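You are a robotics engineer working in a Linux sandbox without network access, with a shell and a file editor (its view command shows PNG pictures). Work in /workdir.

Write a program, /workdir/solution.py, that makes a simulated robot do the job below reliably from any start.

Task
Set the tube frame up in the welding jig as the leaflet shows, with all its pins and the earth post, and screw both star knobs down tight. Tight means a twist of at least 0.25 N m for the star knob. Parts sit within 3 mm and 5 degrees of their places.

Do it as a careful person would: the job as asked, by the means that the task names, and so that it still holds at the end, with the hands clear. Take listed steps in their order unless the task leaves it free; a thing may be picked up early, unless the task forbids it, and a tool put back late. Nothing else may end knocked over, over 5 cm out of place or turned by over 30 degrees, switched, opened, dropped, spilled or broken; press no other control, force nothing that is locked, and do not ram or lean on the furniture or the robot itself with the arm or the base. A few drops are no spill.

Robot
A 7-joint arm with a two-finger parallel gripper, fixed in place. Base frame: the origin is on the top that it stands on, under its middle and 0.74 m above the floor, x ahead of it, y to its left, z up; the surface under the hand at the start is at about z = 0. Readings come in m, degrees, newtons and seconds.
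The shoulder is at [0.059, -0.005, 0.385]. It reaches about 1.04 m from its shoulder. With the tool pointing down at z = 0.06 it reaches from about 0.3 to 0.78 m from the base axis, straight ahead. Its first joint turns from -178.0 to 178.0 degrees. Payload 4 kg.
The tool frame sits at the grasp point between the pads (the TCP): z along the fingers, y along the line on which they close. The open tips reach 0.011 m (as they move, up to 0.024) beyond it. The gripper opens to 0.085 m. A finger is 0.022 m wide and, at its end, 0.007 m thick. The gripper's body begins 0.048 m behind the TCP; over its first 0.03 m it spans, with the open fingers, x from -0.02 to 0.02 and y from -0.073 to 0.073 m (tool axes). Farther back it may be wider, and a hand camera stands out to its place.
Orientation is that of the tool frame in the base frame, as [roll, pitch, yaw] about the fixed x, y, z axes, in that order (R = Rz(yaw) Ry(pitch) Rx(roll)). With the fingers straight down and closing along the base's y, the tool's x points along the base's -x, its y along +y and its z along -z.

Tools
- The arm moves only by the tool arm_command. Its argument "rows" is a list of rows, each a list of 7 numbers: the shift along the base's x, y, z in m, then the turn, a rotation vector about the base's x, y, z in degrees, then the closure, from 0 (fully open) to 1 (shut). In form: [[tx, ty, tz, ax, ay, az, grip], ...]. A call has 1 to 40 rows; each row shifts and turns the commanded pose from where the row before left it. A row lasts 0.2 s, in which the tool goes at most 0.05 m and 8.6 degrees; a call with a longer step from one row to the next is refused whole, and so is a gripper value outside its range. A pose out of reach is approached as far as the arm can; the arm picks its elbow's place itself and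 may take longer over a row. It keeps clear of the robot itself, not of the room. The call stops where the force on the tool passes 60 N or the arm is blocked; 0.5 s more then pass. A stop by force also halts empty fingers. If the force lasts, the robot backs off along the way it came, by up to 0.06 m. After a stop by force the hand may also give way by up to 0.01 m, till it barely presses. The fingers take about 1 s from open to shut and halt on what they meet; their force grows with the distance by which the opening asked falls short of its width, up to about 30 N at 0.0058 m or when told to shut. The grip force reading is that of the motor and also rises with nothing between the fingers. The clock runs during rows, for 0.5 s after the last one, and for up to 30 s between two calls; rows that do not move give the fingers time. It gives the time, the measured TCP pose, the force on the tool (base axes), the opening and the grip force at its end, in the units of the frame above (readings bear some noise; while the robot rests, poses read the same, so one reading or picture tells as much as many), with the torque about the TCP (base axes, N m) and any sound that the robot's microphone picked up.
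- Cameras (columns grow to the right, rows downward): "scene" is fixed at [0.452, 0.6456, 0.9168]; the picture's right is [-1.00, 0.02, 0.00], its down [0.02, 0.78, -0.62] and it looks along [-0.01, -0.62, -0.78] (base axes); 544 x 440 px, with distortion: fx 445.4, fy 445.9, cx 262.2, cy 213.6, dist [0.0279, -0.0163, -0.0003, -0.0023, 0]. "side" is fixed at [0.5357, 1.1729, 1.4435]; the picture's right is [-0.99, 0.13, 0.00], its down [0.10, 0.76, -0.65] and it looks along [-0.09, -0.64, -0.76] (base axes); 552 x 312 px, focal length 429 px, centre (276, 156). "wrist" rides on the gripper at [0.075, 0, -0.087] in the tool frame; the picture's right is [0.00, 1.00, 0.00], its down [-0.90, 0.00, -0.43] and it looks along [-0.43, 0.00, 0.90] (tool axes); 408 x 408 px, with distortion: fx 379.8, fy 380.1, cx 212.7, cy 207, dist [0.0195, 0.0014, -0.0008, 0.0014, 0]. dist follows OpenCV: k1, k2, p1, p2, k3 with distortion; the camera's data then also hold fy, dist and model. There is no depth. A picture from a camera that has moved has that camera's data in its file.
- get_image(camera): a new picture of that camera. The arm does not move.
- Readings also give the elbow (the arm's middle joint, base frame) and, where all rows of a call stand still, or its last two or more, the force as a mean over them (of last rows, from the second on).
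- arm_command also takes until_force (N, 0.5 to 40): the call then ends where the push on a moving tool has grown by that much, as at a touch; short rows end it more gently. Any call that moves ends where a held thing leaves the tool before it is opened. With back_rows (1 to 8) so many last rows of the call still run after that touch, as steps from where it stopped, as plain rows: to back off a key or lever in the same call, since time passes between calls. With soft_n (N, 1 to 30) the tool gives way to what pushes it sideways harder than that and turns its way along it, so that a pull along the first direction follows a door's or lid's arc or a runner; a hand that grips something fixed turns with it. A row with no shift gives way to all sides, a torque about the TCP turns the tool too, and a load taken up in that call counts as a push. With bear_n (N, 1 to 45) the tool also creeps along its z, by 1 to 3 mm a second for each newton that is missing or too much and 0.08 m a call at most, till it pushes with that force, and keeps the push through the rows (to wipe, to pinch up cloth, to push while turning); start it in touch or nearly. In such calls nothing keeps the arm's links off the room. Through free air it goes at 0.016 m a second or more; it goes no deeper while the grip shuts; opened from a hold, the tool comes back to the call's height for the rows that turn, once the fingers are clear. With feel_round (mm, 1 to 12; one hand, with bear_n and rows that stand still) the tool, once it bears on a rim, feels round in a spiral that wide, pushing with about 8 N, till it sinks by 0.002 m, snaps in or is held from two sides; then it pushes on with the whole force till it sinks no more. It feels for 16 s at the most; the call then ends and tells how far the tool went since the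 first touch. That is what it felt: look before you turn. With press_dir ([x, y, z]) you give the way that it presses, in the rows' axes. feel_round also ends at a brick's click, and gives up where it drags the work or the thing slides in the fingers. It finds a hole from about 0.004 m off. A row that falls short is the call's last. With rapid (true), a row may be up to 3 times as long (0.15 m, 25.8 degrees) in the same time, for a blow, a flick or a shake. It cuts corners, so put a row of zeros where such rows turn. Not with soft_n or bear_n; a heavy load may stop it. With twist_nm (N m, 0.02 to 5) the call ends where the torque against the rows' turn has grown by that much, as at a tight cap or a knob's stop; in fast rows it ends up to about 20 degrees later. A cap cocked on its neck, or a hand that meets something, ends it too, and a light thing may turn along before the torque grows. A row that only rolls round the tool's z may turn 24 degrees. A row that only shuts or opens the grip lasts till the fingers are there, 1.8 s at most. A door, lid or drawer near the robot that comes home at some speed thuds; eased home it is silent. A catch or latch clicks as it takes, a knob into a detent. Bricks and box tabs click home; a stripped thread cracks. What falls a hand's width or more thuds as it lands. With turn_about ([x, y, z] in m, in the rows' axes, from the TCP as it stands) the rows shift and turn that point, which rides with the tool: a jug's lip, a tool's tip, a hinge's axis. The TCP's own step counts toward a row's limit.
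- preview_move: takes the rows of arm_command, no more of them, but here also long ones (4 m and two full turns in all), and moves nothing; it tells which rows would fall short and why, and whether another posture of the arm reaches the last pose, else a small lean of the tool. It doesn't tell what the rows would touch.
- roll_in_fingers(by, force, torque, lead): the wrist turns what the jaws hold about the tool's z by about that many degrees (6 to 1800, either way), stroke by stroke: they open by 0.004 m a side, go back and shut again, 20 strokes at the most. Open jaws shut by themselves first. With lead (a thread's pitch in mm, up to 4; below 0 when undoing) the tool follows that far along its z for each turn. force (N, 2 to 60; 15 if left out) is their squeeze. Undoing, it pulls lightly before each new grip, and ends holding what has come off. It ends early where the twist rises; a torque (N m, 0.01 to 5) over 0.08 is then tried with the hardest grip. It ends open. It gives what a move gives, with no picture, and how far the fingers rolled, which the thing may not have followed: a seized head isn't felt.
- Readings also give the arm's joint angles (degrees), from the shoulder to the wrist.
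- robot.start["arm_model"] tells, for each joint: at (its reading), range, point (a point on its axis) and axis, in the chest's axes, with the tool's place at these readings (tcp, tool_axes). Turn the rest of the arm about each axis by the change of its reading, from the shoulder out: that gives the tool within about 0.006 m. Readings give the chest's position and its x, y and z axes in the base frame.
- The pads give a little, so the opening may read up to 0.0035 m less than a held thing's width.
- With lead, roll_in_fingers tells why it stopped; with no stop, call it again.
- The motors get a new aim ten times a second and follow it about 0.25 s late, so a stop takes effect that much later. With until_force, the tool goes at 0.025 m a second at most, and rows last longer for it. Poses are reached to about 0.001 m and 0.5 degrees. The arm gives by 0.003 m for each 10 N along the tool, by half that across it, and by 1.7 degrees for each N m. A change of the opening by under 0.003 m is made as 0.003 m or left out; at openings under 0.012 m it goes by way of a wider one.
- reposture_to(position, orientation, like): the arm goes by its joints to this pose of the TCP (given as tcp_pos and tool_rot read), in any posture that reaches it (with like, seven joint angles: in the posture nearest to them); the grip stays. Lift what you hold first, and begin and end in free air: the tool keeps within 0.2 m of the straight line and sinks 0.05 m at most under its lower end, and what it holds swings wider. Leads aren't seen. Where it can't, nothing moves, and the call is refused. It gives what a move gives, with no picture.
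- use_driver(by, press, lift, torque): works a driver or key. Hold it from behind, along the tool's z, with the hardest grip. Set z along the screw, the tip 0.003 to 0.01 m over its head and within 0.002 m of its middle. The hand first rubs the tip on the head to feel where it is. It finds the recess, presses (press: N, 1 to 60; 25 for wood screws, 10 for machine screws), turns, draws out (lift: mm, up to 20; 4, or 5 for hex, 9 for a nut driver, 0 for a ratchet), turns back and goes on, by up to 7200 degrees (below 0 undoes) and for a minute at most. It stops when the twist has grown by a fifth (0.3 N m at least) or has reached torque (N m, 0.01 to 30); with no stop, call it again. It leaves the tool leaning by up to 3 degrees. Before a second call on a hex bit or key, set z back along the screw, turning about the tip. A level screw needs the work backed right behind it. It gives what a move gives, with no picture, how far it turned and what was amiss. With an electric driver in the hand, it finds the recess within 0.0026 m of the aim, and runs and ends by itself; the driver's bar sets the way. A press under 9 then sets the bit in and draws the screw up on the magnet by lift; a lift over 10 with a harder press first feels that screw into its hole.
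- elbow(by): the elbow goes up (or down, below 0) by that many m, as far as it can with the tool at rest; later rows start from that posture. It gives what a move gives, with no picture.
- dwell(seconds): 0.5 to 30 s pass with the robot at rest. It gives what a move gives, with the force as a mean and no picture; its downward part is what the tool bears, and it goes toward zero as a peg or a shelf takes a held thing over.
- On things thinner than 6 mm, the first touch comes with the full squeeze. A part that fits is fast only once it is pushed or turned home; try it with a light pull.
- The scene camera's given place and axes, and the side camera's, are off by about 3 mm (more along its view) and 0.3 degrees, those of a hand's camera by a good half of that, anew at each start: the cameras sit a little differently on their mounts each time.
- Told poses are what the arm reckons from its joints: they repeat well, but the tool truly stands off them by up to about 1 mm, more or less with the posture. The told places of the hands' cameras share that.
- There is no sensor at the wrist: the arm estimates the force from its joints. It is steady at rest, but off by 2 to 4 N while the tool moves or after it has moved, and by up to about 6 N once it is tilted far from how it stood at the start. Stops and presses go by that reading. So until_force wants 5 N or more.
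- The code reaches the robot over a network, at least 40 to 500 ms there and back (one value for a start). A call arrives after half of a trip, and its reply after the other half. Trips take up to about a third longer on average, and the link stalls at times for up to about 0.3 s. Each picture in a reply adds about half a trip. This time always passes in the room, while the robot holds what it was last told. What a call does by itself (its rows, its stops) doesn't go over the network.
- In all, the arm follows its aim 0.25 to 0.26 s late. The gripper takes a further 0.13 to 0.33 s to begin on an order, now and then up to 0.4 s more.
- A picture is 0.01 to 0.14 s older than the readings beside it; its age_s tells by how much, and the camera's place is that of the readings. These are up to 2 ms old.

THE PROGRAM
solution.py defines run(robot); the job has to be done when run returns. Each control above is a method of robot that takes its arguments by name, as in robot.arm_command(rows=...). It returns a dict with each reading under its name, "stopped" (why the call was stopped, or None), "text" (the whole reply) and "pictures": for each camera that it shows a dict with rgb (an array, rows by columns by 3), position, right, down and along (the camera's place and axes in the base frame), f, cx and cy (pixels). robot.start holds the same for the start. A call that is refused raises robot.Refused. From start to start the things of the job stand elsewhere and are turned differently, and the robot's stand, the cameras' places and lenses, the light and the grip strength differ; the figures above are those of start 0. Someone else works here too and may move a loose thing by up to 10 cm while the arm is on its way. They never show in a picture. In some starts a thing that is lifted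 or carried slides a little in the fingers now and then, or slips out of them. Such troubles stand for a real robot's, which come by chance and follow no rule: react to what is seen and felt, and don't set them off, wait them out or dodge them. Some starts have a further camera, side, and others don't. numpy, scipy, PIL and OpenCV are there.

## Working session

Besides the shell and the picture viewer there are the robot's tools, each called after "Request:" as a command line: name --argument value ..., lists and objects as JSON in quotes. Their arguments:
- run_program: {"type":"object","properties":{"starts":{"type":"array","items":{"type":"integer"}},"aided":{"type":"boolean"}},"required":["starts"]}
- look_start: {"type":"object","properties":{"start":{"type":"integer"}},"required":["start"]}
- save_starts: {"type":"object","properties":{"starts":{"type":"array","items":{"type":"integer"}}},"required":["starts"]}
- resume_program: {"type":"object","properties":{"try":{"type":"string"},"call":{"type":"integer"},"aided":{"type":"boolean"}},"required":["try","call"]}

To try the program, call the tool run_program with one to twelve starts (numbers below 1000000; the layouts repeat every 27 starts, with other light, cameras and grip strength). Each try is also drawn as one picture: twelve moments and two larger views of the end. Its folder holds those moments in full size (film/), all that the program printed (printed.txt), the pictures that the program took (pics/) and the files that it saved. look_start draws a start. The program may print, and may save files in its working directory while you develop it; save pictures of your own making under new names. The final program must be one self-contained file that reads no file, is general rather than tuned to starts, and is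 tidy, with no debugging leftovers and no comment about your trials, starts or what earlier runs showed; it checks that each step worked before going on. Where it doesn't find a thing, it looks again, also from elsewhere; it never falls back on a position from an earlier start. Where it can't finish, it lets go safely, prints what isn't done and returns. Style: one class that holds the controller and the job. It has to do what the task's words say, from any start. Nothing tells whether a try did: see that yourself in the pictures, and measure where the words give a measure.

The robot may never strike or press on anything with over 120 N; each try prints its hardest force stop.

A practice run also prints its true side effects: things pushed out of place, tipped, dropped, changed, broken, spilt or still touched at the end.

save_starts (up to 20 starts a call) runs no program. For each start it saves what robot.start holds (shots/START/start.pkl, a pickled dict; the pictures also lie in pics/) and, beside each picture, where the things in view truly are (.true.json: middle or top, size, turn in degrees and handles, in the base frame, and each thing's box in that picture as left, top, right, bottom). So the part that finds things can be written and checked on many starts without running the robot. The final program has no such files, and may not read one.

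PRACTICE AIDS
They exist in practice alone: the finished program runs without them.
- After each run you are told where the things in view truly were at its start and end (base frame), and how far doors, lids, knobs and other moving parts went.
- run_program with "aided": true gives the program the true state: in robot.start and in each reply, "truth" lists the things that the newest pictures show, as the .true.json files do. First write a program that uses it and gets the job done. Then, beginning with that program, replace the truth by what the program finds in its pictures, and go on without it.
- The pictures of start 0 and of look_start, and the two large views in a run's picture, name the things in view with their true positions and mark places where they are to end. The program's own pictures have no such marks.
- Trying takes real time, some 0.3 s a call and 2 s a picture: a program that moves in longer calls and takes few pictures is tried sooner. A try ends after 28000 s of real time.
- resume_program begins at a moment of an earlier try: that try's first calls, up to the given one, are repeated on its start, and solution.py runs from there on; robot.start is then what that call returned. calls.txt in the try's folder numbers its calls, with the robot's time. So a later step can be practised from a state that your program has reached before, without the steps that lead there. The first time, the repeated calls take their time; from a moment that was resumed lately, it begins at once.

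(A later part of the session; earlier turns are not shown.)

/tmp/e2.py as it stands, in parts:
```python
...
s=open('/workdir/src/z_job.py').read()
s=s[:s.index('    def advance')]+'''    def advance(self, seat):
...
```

Request:
run_program --starts '[243,246,247,248,250,256,259,260,261,263,267,268]'

```text
start 243: the program ran to its end; ended at 1436 s after 563 calls; force stops 0; side effects: none; picture: runs/049_start243/film.png
truly, at the start (base frame, m): short mitred tube middle [0.094, -0.335, 0.013], turned -47.0 degrees; long mitred tube middle [0.381, -0.2, 0.013], turned -134.0 degrees; cross tube middle [-0.068, -0.402, 0.013], turned 139.0 degrees; clamp bar middle [0.544, 0.05, 0.006], turned -43.0 degrees; short mitred tube middle [0.072, -0.426, 0.013], turned -41.0 degrees; long mitred tube middle [0.119, -0.248, 0.013], turned -44.0 degrees; cross tube middle [0.255, -0.479, 0.013], turned 47.0 degrees; clamp bar middle [0.777, 0.012, 0.006], turned 131.0 degrees; stop pin middle [0.421, 0.134, 0.02], turned 75.0 degrees; stop pin middle [0.453, 0.229, 0.02], turned 43.0 degrees; stop pin middle [0.533, 0.331, 0.02], turned -121.0 degrees; stop pin middle [0.692, -0.085, 0.02], turned 52.0 degrees; stop pin middle [0.739, -0.122, 0.02], turned 40.0 degrees; stop pin middle [0.541, 0.132, 0.02], turned -27.0 degrees; stop pin middle [0.329, 0.196, 0.02], turned 142.0 degrees; stop pin middle [0.346, 0.3, 0.02], turned 56.0 degrees
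truly, at the end (base frame, m): short mitred tube middle [0.243, -0.138, 0.053], turned -45.0 degrees; long mitred tube middle [0.278, 0.004, 0.053], turned -135.0 degrees; cross tube middle [0.386, 0.003, 0.053], turned 135.0 degrees; clamp bar middle [0.367, -0.014, 0.071], turned -45.0 degrees; short mitred tube middle [0.421, 0.039, 0.053], turned 135.0 degrees; long mitred tube middle [0.385, -0.104, 0.053], turned 45.0 degrees; cross tube middle [0.279, -0.102, 0.053], turned 135.0 degrees; clamp bar middle [0.298, -0.085, 0.071], turned -45.0 degrees; stop pin middle [0.332, 0.092, 0.042], turned 45.0 degrees; stop pin middle [0.474, -0.05, 0.042], turned 11.0 degrees; stop pin middle [0.226, -0.156, 0.042], turned 164.0 degrees; stop pin middle [0.439, 0.057, 0.042], turned 22.0 degrees; stop pin middle [0.403, 0.021, 0.042], turned 11.0 degrees; stop pin middle [0.333, -0.191, 0.042], turned -76.0 degrees; stop pin middle [0.191, -0.049, 0.042], turned 98.0 degrees; stop pin middle [0.262, -0.12, 0.042], turned 26.0 degrees
star knob: stops after 5.7 turns and withstands 0.82 N m by the wrist's give, 0.40 N m by the torque reading
star knob: stops after 5.7 turns and withstands 1.06 N m by the wrist's give, 0.62 N m by the torque reading
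The frame is set up and clamped.

start 246: the program ran to its end; ended at 1512 s after 556 calls; force stops 0; side effects: none; picture: runs/049_start246/film.png
truly, at the start (base frame, m): short mitred tube middle [0.109, -0.35, 0.013], turned -35.0 degrees; long mitred tube middle [0.214, -0.27, 0.013], turned -42.0 degrees; cross tube middle [0.167, -0.519, 0.013], turned -154.0 degrees; clamp bar middle [0.553, 0.057, 0.006], turned -49.0 degrees; short mitred tube middle [0.034, -0.464, 0.013], turned -163.0 degrees; long mitred tube middle [0.212, -0.358, 0.013], turned -42.0 degrees; cross tube middle [0.224, -0.599, 0.013], turned 73.0 degrees; clamp bar middle [0.639, 0.079, 0.006], turned -41.0 degrees; stop pin middle [0.655, -0.029, 0.02], turned -61.0 degrees; stop pin middle [0.37, 0.231, 0.02], turned 147.0 degrees; stop pin middle [0.512, 0.172, 0.02], turned -174.0 degrees; stop pin middle [0.845, 0.011, 0.02], turned -123.0 degrees; stop pin middle [0.804, 0.047, 0.02], turned -72.0 degrees; stop pin middle [0.575, 0.362, 0.02], turned 8.0 degrees; stop pin middle [0.754, 0.194, 0.02], turned -180.0 degrees; stop pin middle [0.367, 0.164, 0.02], turned -18.0 degrees
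truly, at the end (base frame, m): short mitred tube middle [0.279, -0.173, 0.053], turned -45.0 degrees; long mitred tube middle [0.422, -0.138, 0.053], turned 45.0 degrees; cross tube middle [0.314, -0.139, 0.053], turned -45.0 degrees; clamp bar middle [0.332, -0.12, 0.071], turned -45.0 degrees; short mitred tube middle [0.456, 0.004, 0.053], turned 135.0 degrees; long mitred tube middle [0.315, -0.03, 0.053], turned -135.0 degrees; cross tube middle [0.421, -0.032, 0.053], turned 135.0 degrees; clamp bar middle [0.402, -0.049, 0.071], turned -45.0 degrees; stop pin middle [0.368, 0.057, 0.042], turned -46.0 degrees; stop pin middle [0.509, -0.085, 0.042], turned 102.0 degrees; stop pin middle [0.368, -0.227, 0.042], turned 142.0 degrees; stop pin middle [0.474, 0.021, 0.042], turned -138.0 degrees; stop pin middle [0.297, -0.156, 0.042], turned -86.0 degrees; stop pin middle [0.438, -0.014, 0.042], turned -22.0 degrees; stop pin middle [0.262, -0.191, 0.042], turned 76.0 degrees; stop pin middle [0.226, -0.085, 0.042], turned -79.0 degrees
star knob: stops after 5.7 turns and withstands 0.53 N m by the wrist's give, 0.29 N m by the torque reading
star knob: stops after 5.7 turns and withstands 0.94 N m by the wrist's give, 0.31 N m by the torque reading
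earth post: it is no longer where it was
The frame is set up and clamped.

start 247: the program ran to its end; ended at 1437 s after 586 calls; force stops 0; side effects: none; picture: runs/049_start247/film.png
truly, at the start (base frame, m): short mitred tube middle [0.337, -0.266, 0.013], turned -5.0 degrees; long mitred tube middle [0.464, -0.155, 0.013], turned 1.0 degrees; cross tube middle [0.46, -0.305, 0.013], turned -90.0 degrees; clamp bar middle [0.404, 0.321, 0.006], turned 6.0 degrees; short mitred tube middle [0.225, -0.391, 0.013], turned 115.0 degrees; long mitred tube middle [0.376, -0.205, 0.013], turned 0.0 degrees; cross tube middle [0.603, -0.311, 0.013], turned -137.0 degrees; clamp bar middle [0.397, 0.403, 0.006], turned 6.0 degrees; stop pin middle [0.16, 0.553, 0.02], turned 130.0 degrees; stop pin middle [0.267, 0.589, 0.02], turned 70.0 degrees; stop pin middle [0.482, 0.625, 0.02], turned 80.0 degrees; stop pin middle [0.063, 0.259, 0.02], turned 158.0 degrees; stop pin middle [0.131, 0.49, 0.02], turned -158.0 degrees; stop pin middle [0.107, 0.395, 0.02], turned -90.0 degrees; stop pin middle [0.611, 0.408, 0.02], turned -123.0 degrees; stop pin middle [0.564, 0.389, 0.02], turned 155.0 degrees
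truly, at the end (base frame, m): short mitred tube middle [0.32, -0.025, 0.053], turned 0.0 degrees; long mitred tube middle [0.396, 0.1, 0.053], turned 90.0 degrees; cross tube middle [0.321, 0.025, 0.053], turned 0.0 degrees; clamp bar middle [0.32, 0.05, 0.071], turned 0.0 degrees; short mitred tube middle [0.32, 0.225, 0.053], turned 180.0 degrees; long mitred tube middle [0.244, 0.1, 0.053], turned -90.0 degrees; cross tube middle [0.321, 0.175, 0.053], turned 180.0 degrees; clamp bar middle [0.319, 0.15, 0.071], turned 0.0 degrees; stop pin middle [0.32, -0.05, 0.042], turned 25.0 degrees; stop pin middle [0.32, 0.2, 0.042], turned 38.0 degrees; stop pin middle [0.32, 0.25, 0.042], turned 65.0 degrees; stop pin middle [0.22, 0.0, 0.042], turned 113.0 degrees; stop pin middle [0.32, 0.0, 0.042], turned 142.0 degrees; stop pin middle [0.22, 0.2, 0.042], turned -148.0 degrees; stop pin middle [0.42, 0.2, 0.042], turned -124.0 degrees; stop pin middle [0.42, 0.0, 0.042], turned 95.0 degrees
clamp bar: it has slipped
star knob: stops after 5.7 turns and withstands 0.76 N m by the wrist's give, 0.61 N m by the torque reading
star knob: stops after 5.7 turns and withstands 0.71 N m by the wrist's give, 0.68 N m by the torque reading
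earth post: it is no longer where it was
The frame is set up and clamped.

start 248: the program ran to its end; ended at 2657 s after 976 calls; force stops 0; side effects: none; picture: runs/049_start248/film.png
truly, at the start (base frame, m): short mitred tube middle [0.288, -0.281, 0.013], turned -166.0 degrees; long mitred tube middle [0.267, -0.132, 0.013], turned 2.0 degrees; cross tube middle [0.506, -0.347, 0.013], turned 80.0 degrees; clamp bar middle [0.48, 0.247, 0.006], turned -78.0 degrees; short mitred tube middle [0.335, -0.408, 0.013], turned -36.0 degrees; long mitred tube middle [0.348, -0.206, 0.013], turned 0.0 degrees; cross tube middle [0.575, -0.18, 0.013], turned 9.0 degrees; clamp bar middle [0.297, 0.371, 0.006], turned 1.0 degrees; stop pin middle [0.625, 0.386, 0.02], turned -29.0 degrees; stop pin middle [0.151, 0.529, 0.02], turned 141.0 degrees; stop pin middle [0.161, 0.296, 0.02], turned 171.0 degrees; stop pin middle [0.233, 0.583, 0.02], turned 72.0 degrees; stop pin middle [0.582, 0.498, 0.02], turned 70.0 degrees; stop pin middle [0.588, 0.447, 0.02], turned 68.0 degrees; stop pin middle [0.569, 0.392, 0.02], turned 178.0 degrees; stop pin middle [0.358, 0.409, 0.012], turned -2.0 degrees
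truly, at the end (base frame, m): short mitred tube middle [0.32, 0.225, 0.053], turned -180.0 degrees; long mitred tube middle [0.396, 0.099, 0.053], turned 90.0 degrees; cross tube middle [0.321, 0.175, 0.053], turned -180.0 degrees; clamp bar middle [0.319, 0.15, 0.071], turned 0.0 degrees; short mitred tube middle [0.32, -0.025, 0.053], turned 1.0 degrees; long mitred tube middle [0.244, 0.101, 0.053], turned -90.0 degrees; cross tube middle [0.32, 0.024, 0.053], turned 0.0 degrees; clamp bar middle [0.319, 0.05, 0.071], turned 0.0 degrees; stop pin middle [0.22, 0.2, 0.042], turned -30.0 degrees; stop pin middle [0.32, 0.25, 0.042], turned 40.0 degrees; stop pin middle [0.22, 0.0, 0.042], turned 156.0 degrees; stop pin middle [0.32, 0.0, 0.042], turned -33.0 degrees; stop pin middle [0.42, 0.2, 0.042], turned 56.0 degrees; stop pin middle [0.42, 0.0, 0.042], turned 22.0 degrees; stop pin middle [0.32, 0.2, 0.042], turned -124.0 degrees; stop pin middle [0.32, -0.05, 0.042], turned 155.0 degrees
stop pin: the fingers did not get hold of it
stop pin: it has slipped
stop pin: it has slipped
stop pin: it has slipped
stop pin: it has slipped
stop pin: it has slipped
stop pin: it has slipped
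stop pin: it has slipped
short mitred tube: it has slipped
short mitred tube: it has slipped
star knob: stops after 5.2 turns and withstands 0.71 N m by the wrist's give, 0.55 N m by the torque reading
star knob: stops after 5.7 turns and withstands 1.12 N m by the wrist's give, 0.22 N m by the torque reading
earth post: it has slipped
earth post: it has slipped
The frame is set up and clamped.

start 250: the program ran to its end; ended at 1311 s after 541 calls; force stops 0; side effects: none; picture: runs/049_start250/film.png
truly, at the start (base frame, m): short mitred tube middle [0.379, -0.233, 0.013], turned 117.0 degrees; long mitred tube middle [0.349, -0.026, 0.013], turned -7.0 degrees; cross tube middle [0.634, -0.184, 0.013], turned -168.0 degrees; clamp bar middle [0.466, 0.344, 0.006], turned 89.0 degrees; short mitred tube middle [0.195, -0.236, 0.013], turned -89.0 degrees; long mitred tube middle [0.353, -0.106, 0.013], turned 1.0 degrees; cross tube middle [0.57, -0.323, 0.013], turned -19.0 degrees; clamp bar middle [0.057, 0.414, 0.006], turned 72.0 degrees; stop pin middle [0.22, 0.406, 0.02], turned 52.0 degrees; stop pin middle [0.542, 0.689, 0.02], turned 2.0 degrees; stop pin middle [0.363, 0.673, 0.02], turned -168.0 degrees; stop pin middle [0.46, 0.558, 0.026], turned -83.0 degrees; stop pin middle [0.535, 0.563, 0.02], turned 37.0 degrees; stop pin middle [0.365, 0.515, 0.02], turned -37.0 degrees; stop pin middle [0.387, 0.394, 0.02], turned -170.0 degrees; stop pin middle [0.525, 0.491, 0.02], turned 26.0 degrees
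truly, at the end (base frame, m): short mitred tube middle [0.32, 0.075, 0.053], turned 0.0 degrees; long mitred tube middle [0.396, 0.199, 0.053], turned 90.0 degrees; cross tube middle [0.32, 0.125, 0.053], turned -180.0 degrees; clamp bar middle [0.319, 0.249, 0.071], turned 0.0 degrees; short mitred tube middle [0.32, 0.325, 0.053], turned -180.0 degrees; long mitred tube middle [0.244, 0.201, 0.053], turned -90.0 degrees; cross tube middle [0.32, 0.275, 0.053], turned 0.0 degrees; clamp bar middle [0.32, 0.15, 0.071], turned 0.0 degrees; stop pin middle [0.22, 0.1, 0.042], turned 11.0 degrees; stop pin middle [0.32, 0.35, 0.042], turned 3.0 degrees; stop pin middle [0.32, 0.05, 0.042], turned 72.0 degrees; stop pin middle [0.32, 0.3, 0.042], turned -98.0 degrees; stop pin middle [0.32, 0.1, 0.042], turned 52.0 degrees; stop pin middle [0.42, 0.1, 0.042], turned -112.0 degrees; stop pin middle [0.22, 0.3, 0.042], turned 176.0 degrees; stop pin middle [0.42, 0.3, 0.042], turned 26.0 degrees
star knob: stops after 5.7 turns and withstands 0.59 N m by the wrist's give, 0.50 N m by the torque reading
star knob: stops after 5.7 turns and withstands 0.94 N m by the wrist's give, 0.47 N m by the torque reading
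The frame is set up and clamped.

start 256: the program ran to its end; ended at 1355 s after 551 calls; force stops 0; side effects: none; picture: runs/049_start256/film.png
truly, at the start (base frame, m): short mitred tube middle [0.187, -0.251, 0.013], turned 169.0 degrees; long mitred tube middle [0.253, -0.171, 0.013], turned -44.0 degrees; cross tube middle [0.276, -0.467, 0.013], turned -118.0 degrees; clamp bar middle [0.589, 0.133, 0.006], turned -44.0 degrees; short mitred tube middle [0.395, -0.49, 0.013], turned -142.0 degrees; long mitred tube middle [0.494, -0.122, 0.013], turned 34.0 degrees; cross tube middle [0.127, -0.354, 0.013], turned -45.0 degrees; clamp bar middle [0.565, 0.442, 0.006], turned 35.0 degrees; stop pin middle [0.777, 0.148, 0.02], turned -143.0 degrees; stop pin middle [0.815, 0.334, 0.02], turned 45.0 degrees; stop pin middle [0.675, 0.394, 0.02], turned -179.0 degrees; stop pin middle [0.753, 0.313, 0.02], turned 26.0 degrees; stop pin middle [0.719, 0.051, 0.02], turned -84.0 degrees; stop pin middle [0.675, 0.127, 0.02], turned -95.0 degrees; stop pin middle [0.631, 0.181, 0.02], turned -150.0 degrees; stop pin middle [0.873, 0.096, 0.02], turned 50.0 degrees
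truly, at the end (base frame, m): short mitred tube middle [0.315, -0.067, 0.053], turned -45.0 degrees; long mitred tube middle [0.349, 0.075, 0.053], turned -135.0 degrees; cross tube middle [0.456, 0.074, 0.053], turned -45.0 degrees; clamp bar middle [0.438, 0.057, 0.071], turned -45.0 degrees; short mitred tube middle [0.492, 0.11, 0.053], turned 135.0 degrees; long mitred tube middle [0.456, -0.033, 0.053], turned 45.0 degrees; cross tube middle [0.35, -0.032, 0.053], turned -45.0 degrees; clamp bar middle [0.367, -0.013, 0.071], turned -45.0 degrees; stop pin middle [0.297, -0.085, 0.042], turned -23.0 degrees; stop pin middle [0.509, 0.127, 0.042], turned 30.0 degrees; stop pin middle [0.332, -0.049, 0.042], turned 167.0 degrees; stop pin middle [0.545, 0.021, 0.042], turned -19.0 degrees; stop pin middle [0.403, -0.121, 0.042], turned -100.0 degrees; stop pin middle [0.403, 0.163, 0.042], turned -78.0 degrees; stop pin middle [0.261, 0.021, 0.042], turned -169.0 degrees; stop pin middle [0.474, 0.092, 0.042], turned 66.0 degrees
star knob: stops after 5.7 turns and withstands 0.82 N m by the wrist's give, 0.58 N m by the torque reading
star knob: stops after 5.7 turns and withstands 0.76 N m by the wrist's give, 0.63 N m by the torque reading
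The frame is set up and clamped.

start 259: the program ran to its end; ended at 1624 s after 617 calls; force stops 0; side effects: none; picture: runs/049_start259/film.png
truly, at the start (base frame, m): short mitred tube middle [0.097, -0.584, 0.013], turned -102.0 degrees; long mitred tube middle [0.203, -0.224, 0.013], turned -53.0 degrees; cross tube middle [0.323, -0.481, 0.013], turned -112.0 degrees; clamp bar middle [0.592, 0.023, 0.006], turned -42.0 degrees; short mitred tube middle [0.199, -0.334, 0.013], turned -53.0 degrees; long mitred tube middle [0.128, -0.37, 0.013], turned 141.0 degrees; cross tube middle [-0.032, -0.404, 0.013], turned 139.0 degrees; clamp bar middle [0.628, 0.062, 0.006], turned -45.0 degrees; stop pin middle [0.282, 0.159, 0.02], turned 54.0 degrees; stop pin middle [0.757, 0.256, 0.02], turned -150.0 degrees; stop pin middle [0.814, 0.093, 0.02], turned 20.0 degrees; stop pin middle [0.79, -0.002, 0.02], turned -163.0 degrees; stop pin middle [0.744, -0.111, 0.02], turned -18.0 degrees; stop pin middle [0.485, 0.226, 0.02], turned 17.0 degrees; stop pin middle [0.393, 0.155, 0.02], turned -141.0 degrees; stop pin middle [0.742, 0.015, 0.012], turned -136.0 degrees
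truly, at the end (base frame, m): short mitred tube middle [0.457, 0.003, 0.053], turned 135.0 degrees; long mitred tube middle [0.421, -0.139, 0.053], turned 45.0 degrees; cross tube middle [0.314, -0.137, 0.053], turned -45.0 degrees; clamp bar middle [0.332, -0.12, 0.071], turned -45.0 degrees; short mitred tube middle [0.279, -0.173, 0.053], turned -45.0 degrees; long mitred tube middle [0.313, -0.032, 0.053], turned -135.0 degrees; cross tube middle [0.421, -0.032, 0.053], turned 135.0 degrees; clamp bar middle [0.403, -0.049, 0.071], turned -45.0 degrees; stop pin middle [0.474, 0.022, 0.042], turned 169.0 degrees; stop pin middle [0.297, -0.156, 0.042], turned 180.0 degrees; stop pin middle [0.509, -0.085, 0.042], turned 8.0 degrees; stop pin middle [0.368, -0.226, 0.042], turned 168.0 degrees; stop pin middle [0.262, -0.191, 0.042], turned -153.0 degrees; stop pin middle [0.368, 0.057, 0.042], turned 6.0 degrees; stop pin middle [0.226, -0.085, 0.042], turned 113.0 degrees; stop pin middle [0.438, -0.014, 0.042], turned -33.0 degrees
stop pin: the fingers did not get hold of it
star knob: stops after 5.7 turns and withstands 1.12 N m by the wrist's give, 0.48 N m by the torque reading
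star knob: stops after 5.7 turns and withstands 0.94 N m by the wrist's give, 0.39 N m by the torque reading
The frame is set up and clamped.

start 260: the program ran to its end; ended at 1338 s after 582 calls; force stops 0; side effects: none; picture: runs/049_start260/film.png
truly, at the start (base frame, m): short mitred tube middle [0.269, -0.249, 0.013], turned -146.0 degrees; long mitred tube middle [0.408, 0.056, 0.013], turned -1.0 degrees; cross tube middle [0.425, -0.123, 0.013], turned -105.0 degrees; clamp bar middle [0.398, 0.539, 0.006], turned -1.0 degrees; short mitred tube middle [0.284, -0.134, 0.013], turned 168.0 degrees; long mitred tube middle [0.291, -0.017, 0.013], turned -5.0 degrees; cross tube middle [0.627, 0.005, 0.013], turned 1.0 degrees; clamp bar middle [0.126, 0.732, 0.006], turned 159.0 degrees; stop pin middle [0.36, 0.488, 0.02], turned 73.0 degrees; stop pin middle [0.568, 0.75, 0.02], turned 155.0 degrees; stop pin middle [0.601, 0.608, 0.02], turned -101.0 degrees; stop pin middle [0.415, 0.777, 0.02], turned -8.0 degrees; stop pin middle [0.466, 0.599, 0.02], turned -153.0 degrees; stop pin middle [0.243, 0.577, 0.02], turned 128.0 degrees; stop pin middle [0.163, 0.46, 0.02], turned 56.0 degrees; stop pin middle [0.31, 0.488, 0.02], turned -122.0 degrees
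truly, at the end (base frame, m): short mitred tube middle [0.32, 0.425, 0.053], turned 180.0 degrees; long mitred tube middle [0.396, 0.302, 0.053], turned 90.0 degrees; cross tube middle [0.32, 0.376, 0.053], turned 0.0 degrees; clamp bar middle [0.319, 0.251, 0.071], turned 0.0 degrees; short mitred tube middle [0.32, 0.175, 0.053], turned 0.0 degrees; long mitred tube middle [0.244, 0.299, 0.053], turned -90.0 degrees; cross tube middle [0.32, 0.225, 0.053], turned 0.0 degrees; clamp bar middle [0.32, 0.351, 0.071], turned 180.0 degrees; stop pin middle [0.42, 0.4, 0.042], turned 28.0 degrees; stop pin middle [0.32, 0.4, 0.042], turned 171.0 degrees; stop pin middle [0.32, 0.15, 0.042], turned 109.0 degrees; stop pin middle [0.32, 0.2, 0.042], turned 22.0 degrees; stop pin middle [0.22, 0.4, 0.042], turned -104.0 degrees; stop pin middle [0.32, 0.45, 0.042], turned -151.0 degrees; stop pin middle [0.22, 0.2, 0.042], turned -53.0 degrees; stop pin middle [0.42, 0.2, 0.042], turned 178.0 degrees
stop pin: the fingers did not get hold of it
star knob: stops after 5.7 turns and withstands 0.82 N m by the wrist's give, 0.50 N m by the torque reading
star knob: stops after 5.7 turns and withstands 0.65 N m by the wrist's give, 0.03 N m by the torque reading
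earth post: it is no longer where it was
The frame is set up and clamped.

start 261: the program ran to its end; ended at 1384 s after 570 calls; force stops 0; side effects: none; picture: runs/049_start261/film.png
truly, at the start (base frame, m): short mitred tube middle [0.135, -0.473, 0.013], turned -40.0 degrees; long mitred tube middle [0.167, -0.284, 0.013], turned -51.0 degrees; cross tube middle [0.45, -0.271, 0.013], turned -119.0 degrees; clamp bar middle [0.83, 0.06, 0.006], turned -58.0 degrees; short mitred tube middle [0.042, -0.517, 0.013], turned -48.0 degrees; long mitred tube middle [0.143, -0.355, 0.013], turned -40.0 degrees; cross tube middle [0.334, -0.573, 0.013], turned -3.0 degrees; clamp bar middle [0.596, 0.048, 0.006], turned -44.0 degrees; stop pin middle [0.454, 0.245, 0.02], turned 110.0 degrees; stop pin middle [0.515, 0.379, 0.02], turned 20.0 degrees; stop pin middle [0.644, 0.307, 0.02], turned -74.0 degrees; stop pin middle [0.265, 0.017, 0.02], turned -178.0 degrees; stop pin middle [0.724, -0.135, 0.02], turned 1.0 degrees; stop pin middle [0.457, 0.108, 0.02], turned -19.0 degrees; stop pin middle [0.436, 0.3, 0.02], turned -130.0 degrees; stop pin middle [0.627, -0.116, 0.02], turned -29.0 degrees
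truly, at the end (base frame, m): short mitred tube middle [0.245, -0.209, 0.053], turned -45.0 degrees; long mitred tube middle [0.387, -0.173, 0.053], turned 45.0 degrees; cross tube middle [0.279, -0.174, 0.053], turned -45.0 degrees; clamp bar middle [0.297, -0.156, 0.071], turned 135.0 degrees; short mitred tube middle [0.421, -0.031, 0.053], turned 135.0 degrees; long mitred tube middle [0.279, -0.066, 0.053], turned -135.0 degrees; cross tube middle [0.386, -0.068, 0.053], turned 135.0 degrees; clamp bar middle [0.367, -0.084, 0.071], turned -45.0 degrees; stop pin middle [0.438, -0.014, 0.042], turned -102.0 degrees; stop pin middle [0.226, -0.227, 0.042], turned -85.0 degrees; stop pin middle [0.262, -0.191, 0.042], turned -119.0 degrees; stop pin middle [0.403, -0.049, 0.042], turned -148.0 degrees; stop pin middle [0.333, -0.262, 0.042], turned -58.0 degrees; stop pin middle [0.19, -0.12, 0.042], turned -79.0 degrees; stop pin middle [0.474, -0.12, 0.042], turned 170.0 degrees; stop pin middle [0.332, 0.022, 0.042], turned -11.0 degrees
stop pin: the fingers did not get hold of it
star knob: stops after 5.7 turns and withstands 1.06 N m by the wrist's give, 0.66 N m by the torque reading
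star knob: stops after 5.7 turns and withstands 1.00 N m by the wrist's give, 0.65 N m by the torque reading
The frame is set up and clamped.

start 263: the program ran to its end; ended at 1284 s after 552 calls; force stops 0; side effects: none; picture: runs/049_start263/film.png
truly, at the start (base frame, m): short mitred tube middle [0.365, -0.187, 0.013], turned 2.0 degrees; long mitred tube middle [0.376, -0.032, 0.013], turned 8.0 degrees; cross tube middle [0.578, -0.16, 0.013], turned -134.0 degrees; clamp bar middle [0.368, 0.44, 0.006], turned 7.0 degrees; short mitred tube middle [0.213, -0.317, 0.013], turned -59.0 degrees; long mitred tube middle [0.36, -0.118, 0.013], turned 1.0 degrees; cross tube middle [0.523, -0.291, 0.013], turned 109.0 degrees; clamp bar middle [0.443, 0.727, 0.006], turned 178.0 degrees; stop pin middle [0.137, 0.692, 0.02], turned 62.0 degrees; stop pin middle [0.553, 0.517, 0.02], turned -175.0 degrees; stop pin middle [0.111, 0.632, 0.02], turned 124.0 degrees; stop pin middle [0.504, 0.496, 0.02], turned 65.0 degrees; stop pin middle [0.566, 0.599, 0.02], turned 100.0 degrees; stop pin middle [0.21, 0.734, 0.02], turned 103.0 degrees; stop pin middle [0.542, 0.45, 0.02], turned -178.0 degrees; stop pin middle [0.071, 0.421, 0.02], turned -44.0 degrees
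truly, at the end (base frame, m): short mitred tube middle [0.321, 0.075, 0.053], turned 0.0 degrees; long mitred tube middle [0.396, 0.201, 0.053], turned 90.0 degrees; cross tube middle [0.32, 0.125, 0.053], turned -180.0 degrees; clamp bar middle [0.319, 0.15, 0.071], turned 0.0 degrees; short mitred tube middle [0.319, 0.325, 0.053], turned -180.0 degrees; long mitred tube middle [0.244, 0.199, 0.053], turned -90.0 degrees; cross tube middle [0.32, 0.275, 0.053], turned 180.0 degrees; clamp bar middle [0.319, 0.25, 0.071], turned 0.0 degrees; stop pin middle [0.32, 0.05, 0.042], turned -12.0 degrees; stop pin middle [0.42, 0.3, 0.042], turned -175.0 degrees; stop pin middle [0.32, 0.1, 0.042], turned 64.0 degrees; stop pin middle [0.42, 0.1, 0.042], turned 34.0 degrees; stop pin middle [0.32, 0.35, 0.042], turned 115.0 degrees; stop pin middle [0.32, 0.3, 0.042], turned 73.0 degrees; stop pin middle [0.22, 0.3, 0.042], turned -119.0 degrees; stop pin middle [0.22, 0.1, 0.042], turned -31.0 degrees
star knob: stops after 5.7 turns and withstands 0.59 N m by the wrist's give, 0.51 N m by the torque reading
star knob: stops after 5.7 turns and withstands 0.53 N m by the wrist's give, 0.50 N m by the torque reading
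The frame is set up and clamped.

start 267: the program ran to its end; ended at 1465 s after 659 calls; force stops 0; side effects: none; picture: runs/049_start267/film.png
truly, at the start (base frame, m): short mitred tube middle [0.2, -0.229, 0.013], turned -10.0 degrees; long mitred tube middle [0.314, -0.099, 0.013], turned 1.0 degrees; cross tube middle [0.373, -0.284, 0.013], turned 0.0 degrees; clamp bar middle [0.416, 0.301, 0.006], turned -76.0 degrees; short mitred tube middle [0.2, -0.302, 0.013], turned 8.0 degrees; long mitred tube middle [0.287, -0.167, 0.013], turned -1.0 degrees; cross tube middle [0.549, -0.254, 0.013], turned -122.0 degrees; clamp bar middle [0.387, 0.437, 0.006], turned -168.0 degrees; stop pin middle [0.175, 0.689, 0.02], turned -89.0 degrees; stop pin middle [0.604, 0.513, 0.02], turned 154.0 degrees; stop pin middle [0.592, 0.388, 0.02], turned 168.0 degrees; stop pin middle [0.314, 0.615, 0.02], turned 42.0 degrees; stop pin middle [0.486, 0.528, 0.02], turned -42.0 degrees; stop pin middle [0.517, 0.341, 0.02], turned -60.0 degrees; stop pin middle [0.167, 0.45, 0.02], turned 175.0 degrees; stop pin middle [0.247, 0.344, 0.02], turned -135.0 degrees
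truly, at the end (base frame, m): short mitred tube middle [0.269, 0.025, 0.053], turned 0.0 degrees; long mitred tube middle [0.346, 0.148, 0.053], turned 90.0 degrees; cross tube middle [0.271, 0.075, 0.053], turned 0.0 degrees; clamp bar middle [0.27, 0.2, 0.071], turned -180.0 degrees; short mitred tube middle [0.271, 0.275, 0.053], turned -180.0 degrees; long mitred tube middle [0.194, 0.152, 0.053], turned -90.0 degrees; cross tube middle [0.27, 0.226, 0.053], turned 0.0 degrees; clamp bar middle [0.27, 0.1, 0.071], turned -180.0 degrees; stop pin middle [0.27, 0.0, 0.042], turned -89.0 degrees; stop pin middle [0.27, 0.3, 0.042], turned 170.0 degrees; stop pin middle [0.37, 0.25, 0.042], turned -172.0 degrees; stop pin middle [0.27, 0.25, 0.042], turned 12.0 degrees; stop pin middle [0.27, 0.05, 0.042], turned 32.0 degrees; stop pin middle [0.37, 0.05, 0.042], turned -47.0 degrees; stop pin middle [0.17, 0.05, 0.042], turned 130.0 degrees; stop pin middle [0.17, 0.25, 0.042], turned -135.0 degrees
star knob: stops after 5.7 turns and withstands 1.11 N m by the wrist's give, 0.70 N m by the torque reading
star knob: stops after 5.7 turns and withstands 1.12 N m by the wrist's give, 0.55 N m by the torque reading
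earth post: it is no longer where it was
The frame is set up and clamped.

start 268: the program ran to its end; ended at 1391 s after 573 calls; force stops 0; side effects: none; picture: runs/049_start268/film.png
truly, at the start (base frame, m): short mitred tube middle [0.213, -0.261, 0.013], turned -2.0 degrees; long mitred tube middle [0.398, -0.158, 0.013], turned 0.0 degrees; cross tube middle [0.501, -0.386, 0.013], turned 74.0 degrees; clamp bar middle [0.403, 0.342, 0.006], turned 1.0 degrees; short mitred tube middle [0.288, -0.42, 0.013], turned 149.0 degrees; long mitred tube middle [0.387, -0.201, 0.013], turned -1.0 degrees; cross tube middle [0.604, -0.228, 0.013], turned 52.0 degrees; clamp bar middle [0.48, 0.398, 0.006], turned -4.0 degrees; stop pin middle [0.084, 0.507, 0.02], turned 79.0 degrees; stop pin middle [0.281, 0.567, 0.012], turned -174.0 degrees; stop pin middle [0.196, 0.606, 0.02], turned 42.0 degrees; stop pin middle [0.46, 0.599, 0.02], turned 10.0 degrees; stop pin middle [0.482, 0.228, 0.02], turned -45.0 degrees; stop pin middle [0.36, 0.512, 0.026], turned 96.0 degrees; stop pin middle [0.199, 0.451, 0.02], turned -9.0 degrees; stop pin middle [0.15, 0.284, 0.02], turned -113.0 degrees
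truly, at the end (base frame, m): short mitred tube middle [0.321, -0.025, 0.053], turned 0.0 degrees; long mitred tube middle [0.396, 0.1, 0.053], turned 90.0 degrees; cross tube middle [0.321, 0.176, 0.053], turned 180.0 degrees; clamp bar middle [0.319, 0.05, 0.071], turned 0.0 degrees; short mitred tube middle [0.32, 0.226, 0.053], turned 180.0 degrees; long mitred tube middle [0.244, 0.099, 0.053], turned -90.0 degrees; cross tube middle [0.32, 0.025, 0.053], turned 0.0 degrees; clamp bar middle [0.32, 0.15, 0.071], turned 0.0 degrees; stop pin middle [0.42, 0.2, 0.042], turned 4.0 degrees; stop pin middle [0.32, 0.25, 0.042], turned -132.0 degrees; stop pin middle [0.32, -0.05, 0.042], turned -93.0 degrees; stop pin middle [0.32, 0.0, 0.042], turned 25.0 degrees; stop pin middle [0.22, 0.0, 0.042], turned -90.0 degrees; stop pin middle [0.32, 0.2, 0.042], turned 81.0 degrees; stop pin middle [0.42, 0.0, 0.042], turned -54.0 degrees; stop pin middle [0.22, 0.2, 0.042], turned 171.0 degrees
star knob: stops after 5.7 turns and withstands 0.71 N m by the wrist's give, 0.44 N m by the torque reading
star knob: stops after 5.7 turns and withstands 1.24 N m by the wrist's give, 0.77 N m by the torque reading
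The frame is set up and clamped.
```

```bash
cd /workdir && python - <<'E'
import glob, cv2, numpy as np
ims=[]
for d in sorted(glob.glob('runs/049_*')):
    p=sorted(glob.glob(d+'/pics/*wrist.png'), key=lambda s:int(s.split('/')[-1].split('_')[0]))[-1]
    im=cv2.resize(cv2.imread(p),(408,408))
    cv2.putText(im,d[-3:],(5,25),0,0.8,(0,0,255),2)
    ims.append(im)
cv2.imwrite('v/a.png',np.vstack([np.hstack(ims[i:i+4]) for i in range(0,12,4)]))
E
ls runs/049_start260; cat runs/049_start260/printed.txt; grep -n "wrist's give" -B75 -A15 solution.py | sed -n 1,170p
```

```text
calls.txt
film
film.png
pics
printed.txt
solution.py
stop pin: the fingers did not get hold of it
star knob: stops after 5.7 turns and withstands 0.82 N m by the wrist's give, 0.50 N m by the torque reading
star knob: stops after 5.7 turns and withstands 0.65 N m by the wrist's give, 0.03 N m by the torque reading
earth post: it is no longer where it was
The frame is set up and clamped.
1955-        if plan.attitude is None:
1956-            self.set_gap(FULL_GAP)
1957-            self.look_again(plan.goal[:3, 3])
1958-        elif plan.seat is None:
1959-            self.things.append(new_thing(kind, plan.goal, plan.attitude, 0.0015))
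1960-
1961-    def fill(self, seat):
1962-        self.things.append(new_thing(seat.kind, self.jig.pose @ seat.pose))
1963-        self.things[-1].seat = seat
1964-        seat.loose, seat.turned = seat.kind == "knob", 0
1965-
1966-    def filled(self, seat):
1967-        """The part in a seat, or None."""
1968-        return next((thing for thing in self.things if thing.seat is seat), None)
1969-
1970-    def rise(self):
1971-        self.line(shifted(self.aim, UP * HOVER))
1972-
1973-    def enter(self, plan, goal):
1974-        """Feels the held part into its seat. Tells whether it went in."""
1975-        held, seated = self.held, self.jig.pose @ plan.seat.pose
1976-
1977-        def height():
1978-            skin = self.skin(held.kind)
1979-            return carry(self.tool @ held.in_hand, skin[skin[:, 2] == 0])[:, 2].max() - seated[2, 3]
1980-
1981-        tools = [goal @ pose(np.multiply(offset, MM), pitch=pitch) @ invert(held.in_hand)
1982-                 for *offset, pitch in ENTRIES[held.kind]]
1983-        self.line(tools[0])
1984-        lag = (self.aim[:3, :3] - self.tool[:3, :3]) @ held.in_hand[:3, 3]
1985-        self.feel_to(*[shifted(tool, lag) for tool in tools], force=20)
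1986-        if held.kind == "knob":
1987-            return self.catch_thread(goal[:3, 3], plan.sweep)
1988-        if held.kind not in TUBES and height() > goal[2, 3] - seated[2, 3] + 0.006:
1989-            self.command([self.aim] * 2, bear_n=15, feel_round=4, press_dir=(-UP).tolist())
1990-        return height() < (0.005 if held.kind in TUBES else 0.012)
1991-
1992-    def swing(self, axis, angle, step=8.0, lead=0.0, **options):
1993-        """Turns the tool clockwise about the vertical through a point, going down by a lead each turn."""
1994-        count = math.ceil(abs(angle) / step)
1995-        return self.command([pose(axis - UP * lead * turn / 360, -turn) @ pose(-axis) @ self.aim
1996-                             for turn in np.arange(1, count + 1) * angle / count], **options)
1997-
1998-    def catch_thread(self, axis, sweep):
1999-        """Turns a knob on its stud's end under a light push, then pulls to feel whether it holds."""
2000-        self.swing(axis, sweep, lead=PITCH, twist_nm=0.6)
2001-        rest = shifted(self.aim, UP * (self.tool[2, 3] - self.aim[2, 3]))
2002-        self.line(shifted(rest, UP * 0.003))
2003-        caught = self.tool[2, 3] < rest[2, 3] + 0.0015
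2004-        self.line(rest)
2005-        return caught
2006-
2007-    def screw(self, seat, start, axis, sweep):
2008-        """Screws a knob down in strokes from a tool pose, till it is down on its bar and tight.
2009-
2010-        The twist is read from how far the wrist lags behind its aim. It counts once a stroke has ended
2011-        at its twist limit, or two strokes running have met resistance.
2012-        """
2013-        def twist():
2014-            self.swing(axis, 5, step=1)
2015-            return turn_between(self.aim, self.tool)[2] / WRIST_GIVE
2016-
2017-        needed, resisted = 360 * THREAD / PITCH, False
2018-        for _ in range(math.ceil(1.5 * needed / sweep)):
2019-            stroke = (bearing(start[:, 0]) - bearing(self.aim[:, 0]) + 30) % 360 - 30
2020-            seat.turned += max(stroke, 20)
2021-            self.set_gap(KNOB_GAP)
2022-            self.swing(axis, -stroke)
2023-            self.line(shifted(start, UP * max(0, THREAD - PITCH * seat.turned / 360)))
2024-            self.set_gap(0)
2025-            at_stop = not self.swing(axis, sweep - 5, lead=PITCH, twist_nm=0.5) or resisted
2026-            resisted = twist() > TIGHTENING
2027-            if at_stop and resisted and (withstood := twist()) > TIGHTENING:
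2028-                seat.loose = seat.turned + sweep < 0.8 * needed
2029-                print(f"star knob: stops after {seat.turned / 360:.1f} turns and withstands {withstood:.2f} N m "
2030:                      f"by the wrist's give, {self.reading['ft_torque'][2]:.2f} N m by the torque reading")
2031-                break
2032-        if seat.loose:
2033-            raise Setback("it does not screw down")
2034-
2035-    def tighten(self, seat):
2036-        """Comes down on a knob that already sits on its stud and screws it down."""
2037-        first, sweep, tilt = self.plan_stroke(self.jig.pose @ seat.pose)
2038-        start = first @ self.knob_grip(tilt)
2039-        self.set_gap(KNOB_GAP)
2040-        self.travel(shifted(start, UP * HOVER))
2041-        change = self.jig_in(self.snap()) @ invert(self.jig.pose)
2042-        self.screw(seat, change @ start, carry(change, first[:3, 3]), sweep)
2043-        self.set_gap(KNOB_GAP)
2044-        self.rise()
2045-
```

View /workdir/v/a.png

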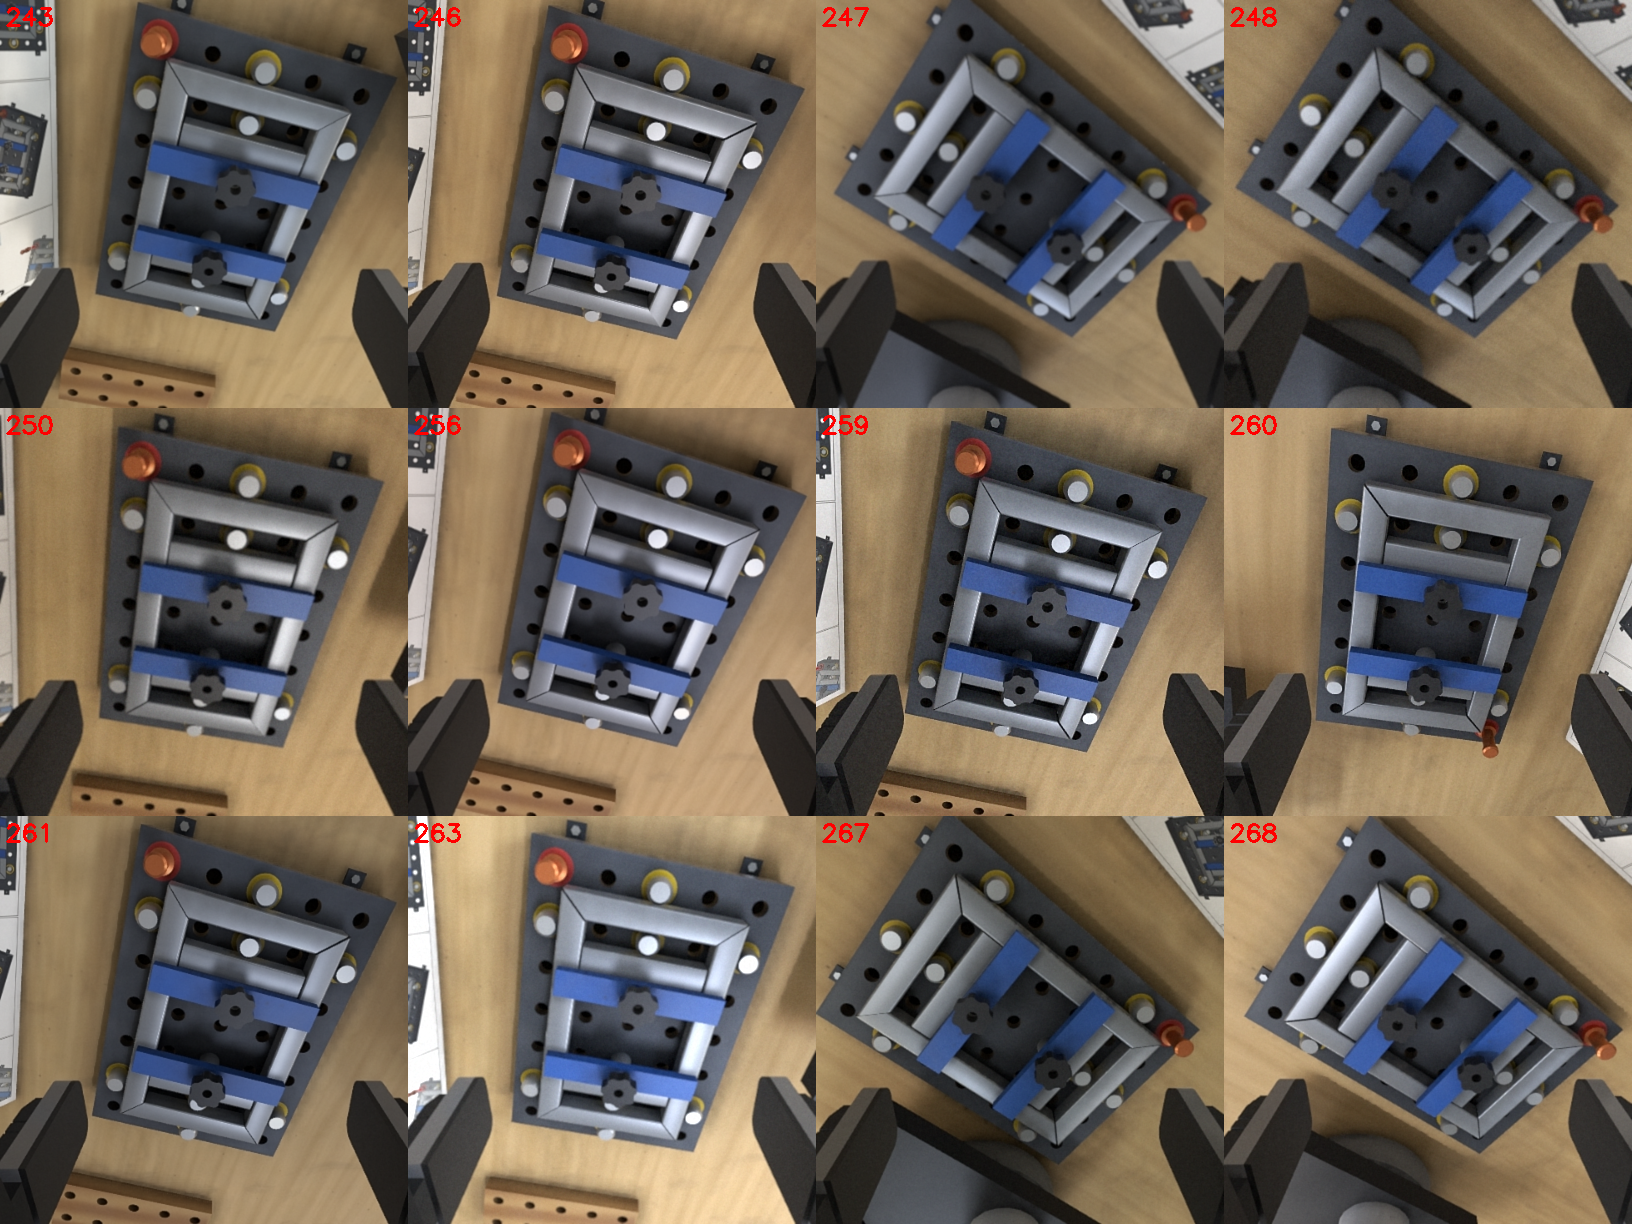

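```bash
cd /workdir; cat kn.sh; grep -n "roll_in_fingers\|twist" runs/049_start260/calls.txt | cut -c1-260 | tail -30
```

```text
grep -A1 -E "twist_nm|HOLD|INSP|PLAN|until_force': 20|-1\.0, 1\.0\]" runs/$1/log.txt | grep -v '^--' | tr '\n' '~' | sed 's/~      e/ e/g' | tr '~' '\n' | grep -E "twist_nm|HOLD|INSP|PLAN|until_force': 20|, -(1\.0|0\.9|1\.1), 1\.0\]" | sed -E "s/arm_com//; s/'twist_nm': /tw/; s/'d': \[[^]]*, ([-0-9.]+), 1.0\]/\1/; s/ +/ /g; s/stopped in//; s/-> \[[^]]* ([-0-9.]+) ?\] \[[^]]*\]/z \1/; s/: the torque.* e \[/ e [/; s/q \[[^]]*\]//" | cut -c1-160
```

```bash
cd /workdir && tail -75 runs/049_start260/calls.txt | cut -c1-200; echo; cat res.sh; ls dev src; cat build.sh
```

```text
508 1161.0 s arm_command
509 1168.3 s arm_command
510 1169.4 s arm_command
511 1171.3 s arm_command
512 1178.8 s arm_command
513 1180.5 s arm_command
514 1181.7 s arm_command
515 1189.0 s arm_command
516 1190.1 s arm_command
517 1192.0 s arm_command
518 1199.1 s arm_command
519 1200.8 s arm_command
520 1202.0 s arm_command
521 1209.3 s arm_command
522 1210.4 s arm_command
523 1212.4 s arm_command
524 1219.4 s arm_command
525 1221.1 s arm_command
526 1222.3 s arm_command
527 1229.6 s arm_command
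528 1230.7 s arm_command
529 1232.6 s arm_command
530 1239.7 s arm_command
531 1241.4 s arm_command
532 1242.6 s arm_command
533 1249.9 s arm_command
534 1251.0 s arm_command
535 1252.9 s arm_command
536 1256.1 s arm_command
537 1257.8 s arm_command
538 1259.4 s arm_command
539 1261.0 s arm_command
540 1262.8 s arm_command
541 1264.5 s arm_command
542 1268.3 s reposture_to
543 1268.4 s get_image
544 1271.4 s reposture_to
545 1271.5 s get_image
546 1275.2 s arm_command
547 1278.1 s reposture_to
548 1278.2 s get_image
549 1280.0 s arm_command
550 1281.7 s arm_command
551 1284.0 s reposture_to
552 1284.2 s get_image
553 1286.7 s reposture_to
554 1289.0 s reposture_to
555 1289.2 s get_image
556 1292.3 s arm_command
557 1294.5 s reposture_to
558 1296.7 s reposture_to
559 1296.9 s get_image
560 1299.8 s reposture_to
561 1299.9 s get_image
562 1303.2 s arm_command
563 1305.3 s reposture_to
564 1305.5 s get_image
565 1307.6 s arm_command
566 1311.0 s arm_command
567 1312.5 s arm_command
568 1314.5 s arm_command
569 1318.5 s reposture_to
570 1319.9 s arm_command
571 1320.1 s get_image
572 1321.4 s arm_command
573 1323.7 s arm_command
574 1325.0 s arm_command
575 1326.8 s arm_command
576 1329.1 s arm_command
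577 1331.9 s reposture_to
578 1332.0 s get_image
579 1334.9 s reposture_to
580 1335.1 s get_image
581 1336.8 s arm_command
582 1337.7 s arm_command

#!/bin/bash
# usage: res.sh RUN CALL [UPTO [DROPS]] ; or res.sh none 0 [UPTO [DROPS]]
cd /workdir
if [ "$1" = none ]; then R=None; else R="('$1', $2)"; grep "===.* call $2\$" runs/$1/log.txt; fi
sed -i "s/^RESUME = .*/RESUME = $R/; s/^UPTO = .*/UPTO = ${3:-19}/; s/^DROPS = .*/DROPS = ${4:-0}/" dev/job.py
./build.sh job
dev:
dragtest.py
drop.py
exp1.py
final.py
job.py
refuse.py
survey.py

src:
a_head.py
b_body.py
c_move.py
d_view.py
e_fit.py
f_find.py
g_plan.py
h_handle.py
z_job.py
#!/bin/bash
cd /workdir; cat src/[a-z]_*.py > lib.py
if [ -n "$1" ]; then cat lib.py dev/$1.py > solution.py; else cat lib.py > solution.py; fi
python3 -m py_compile solution.py
```

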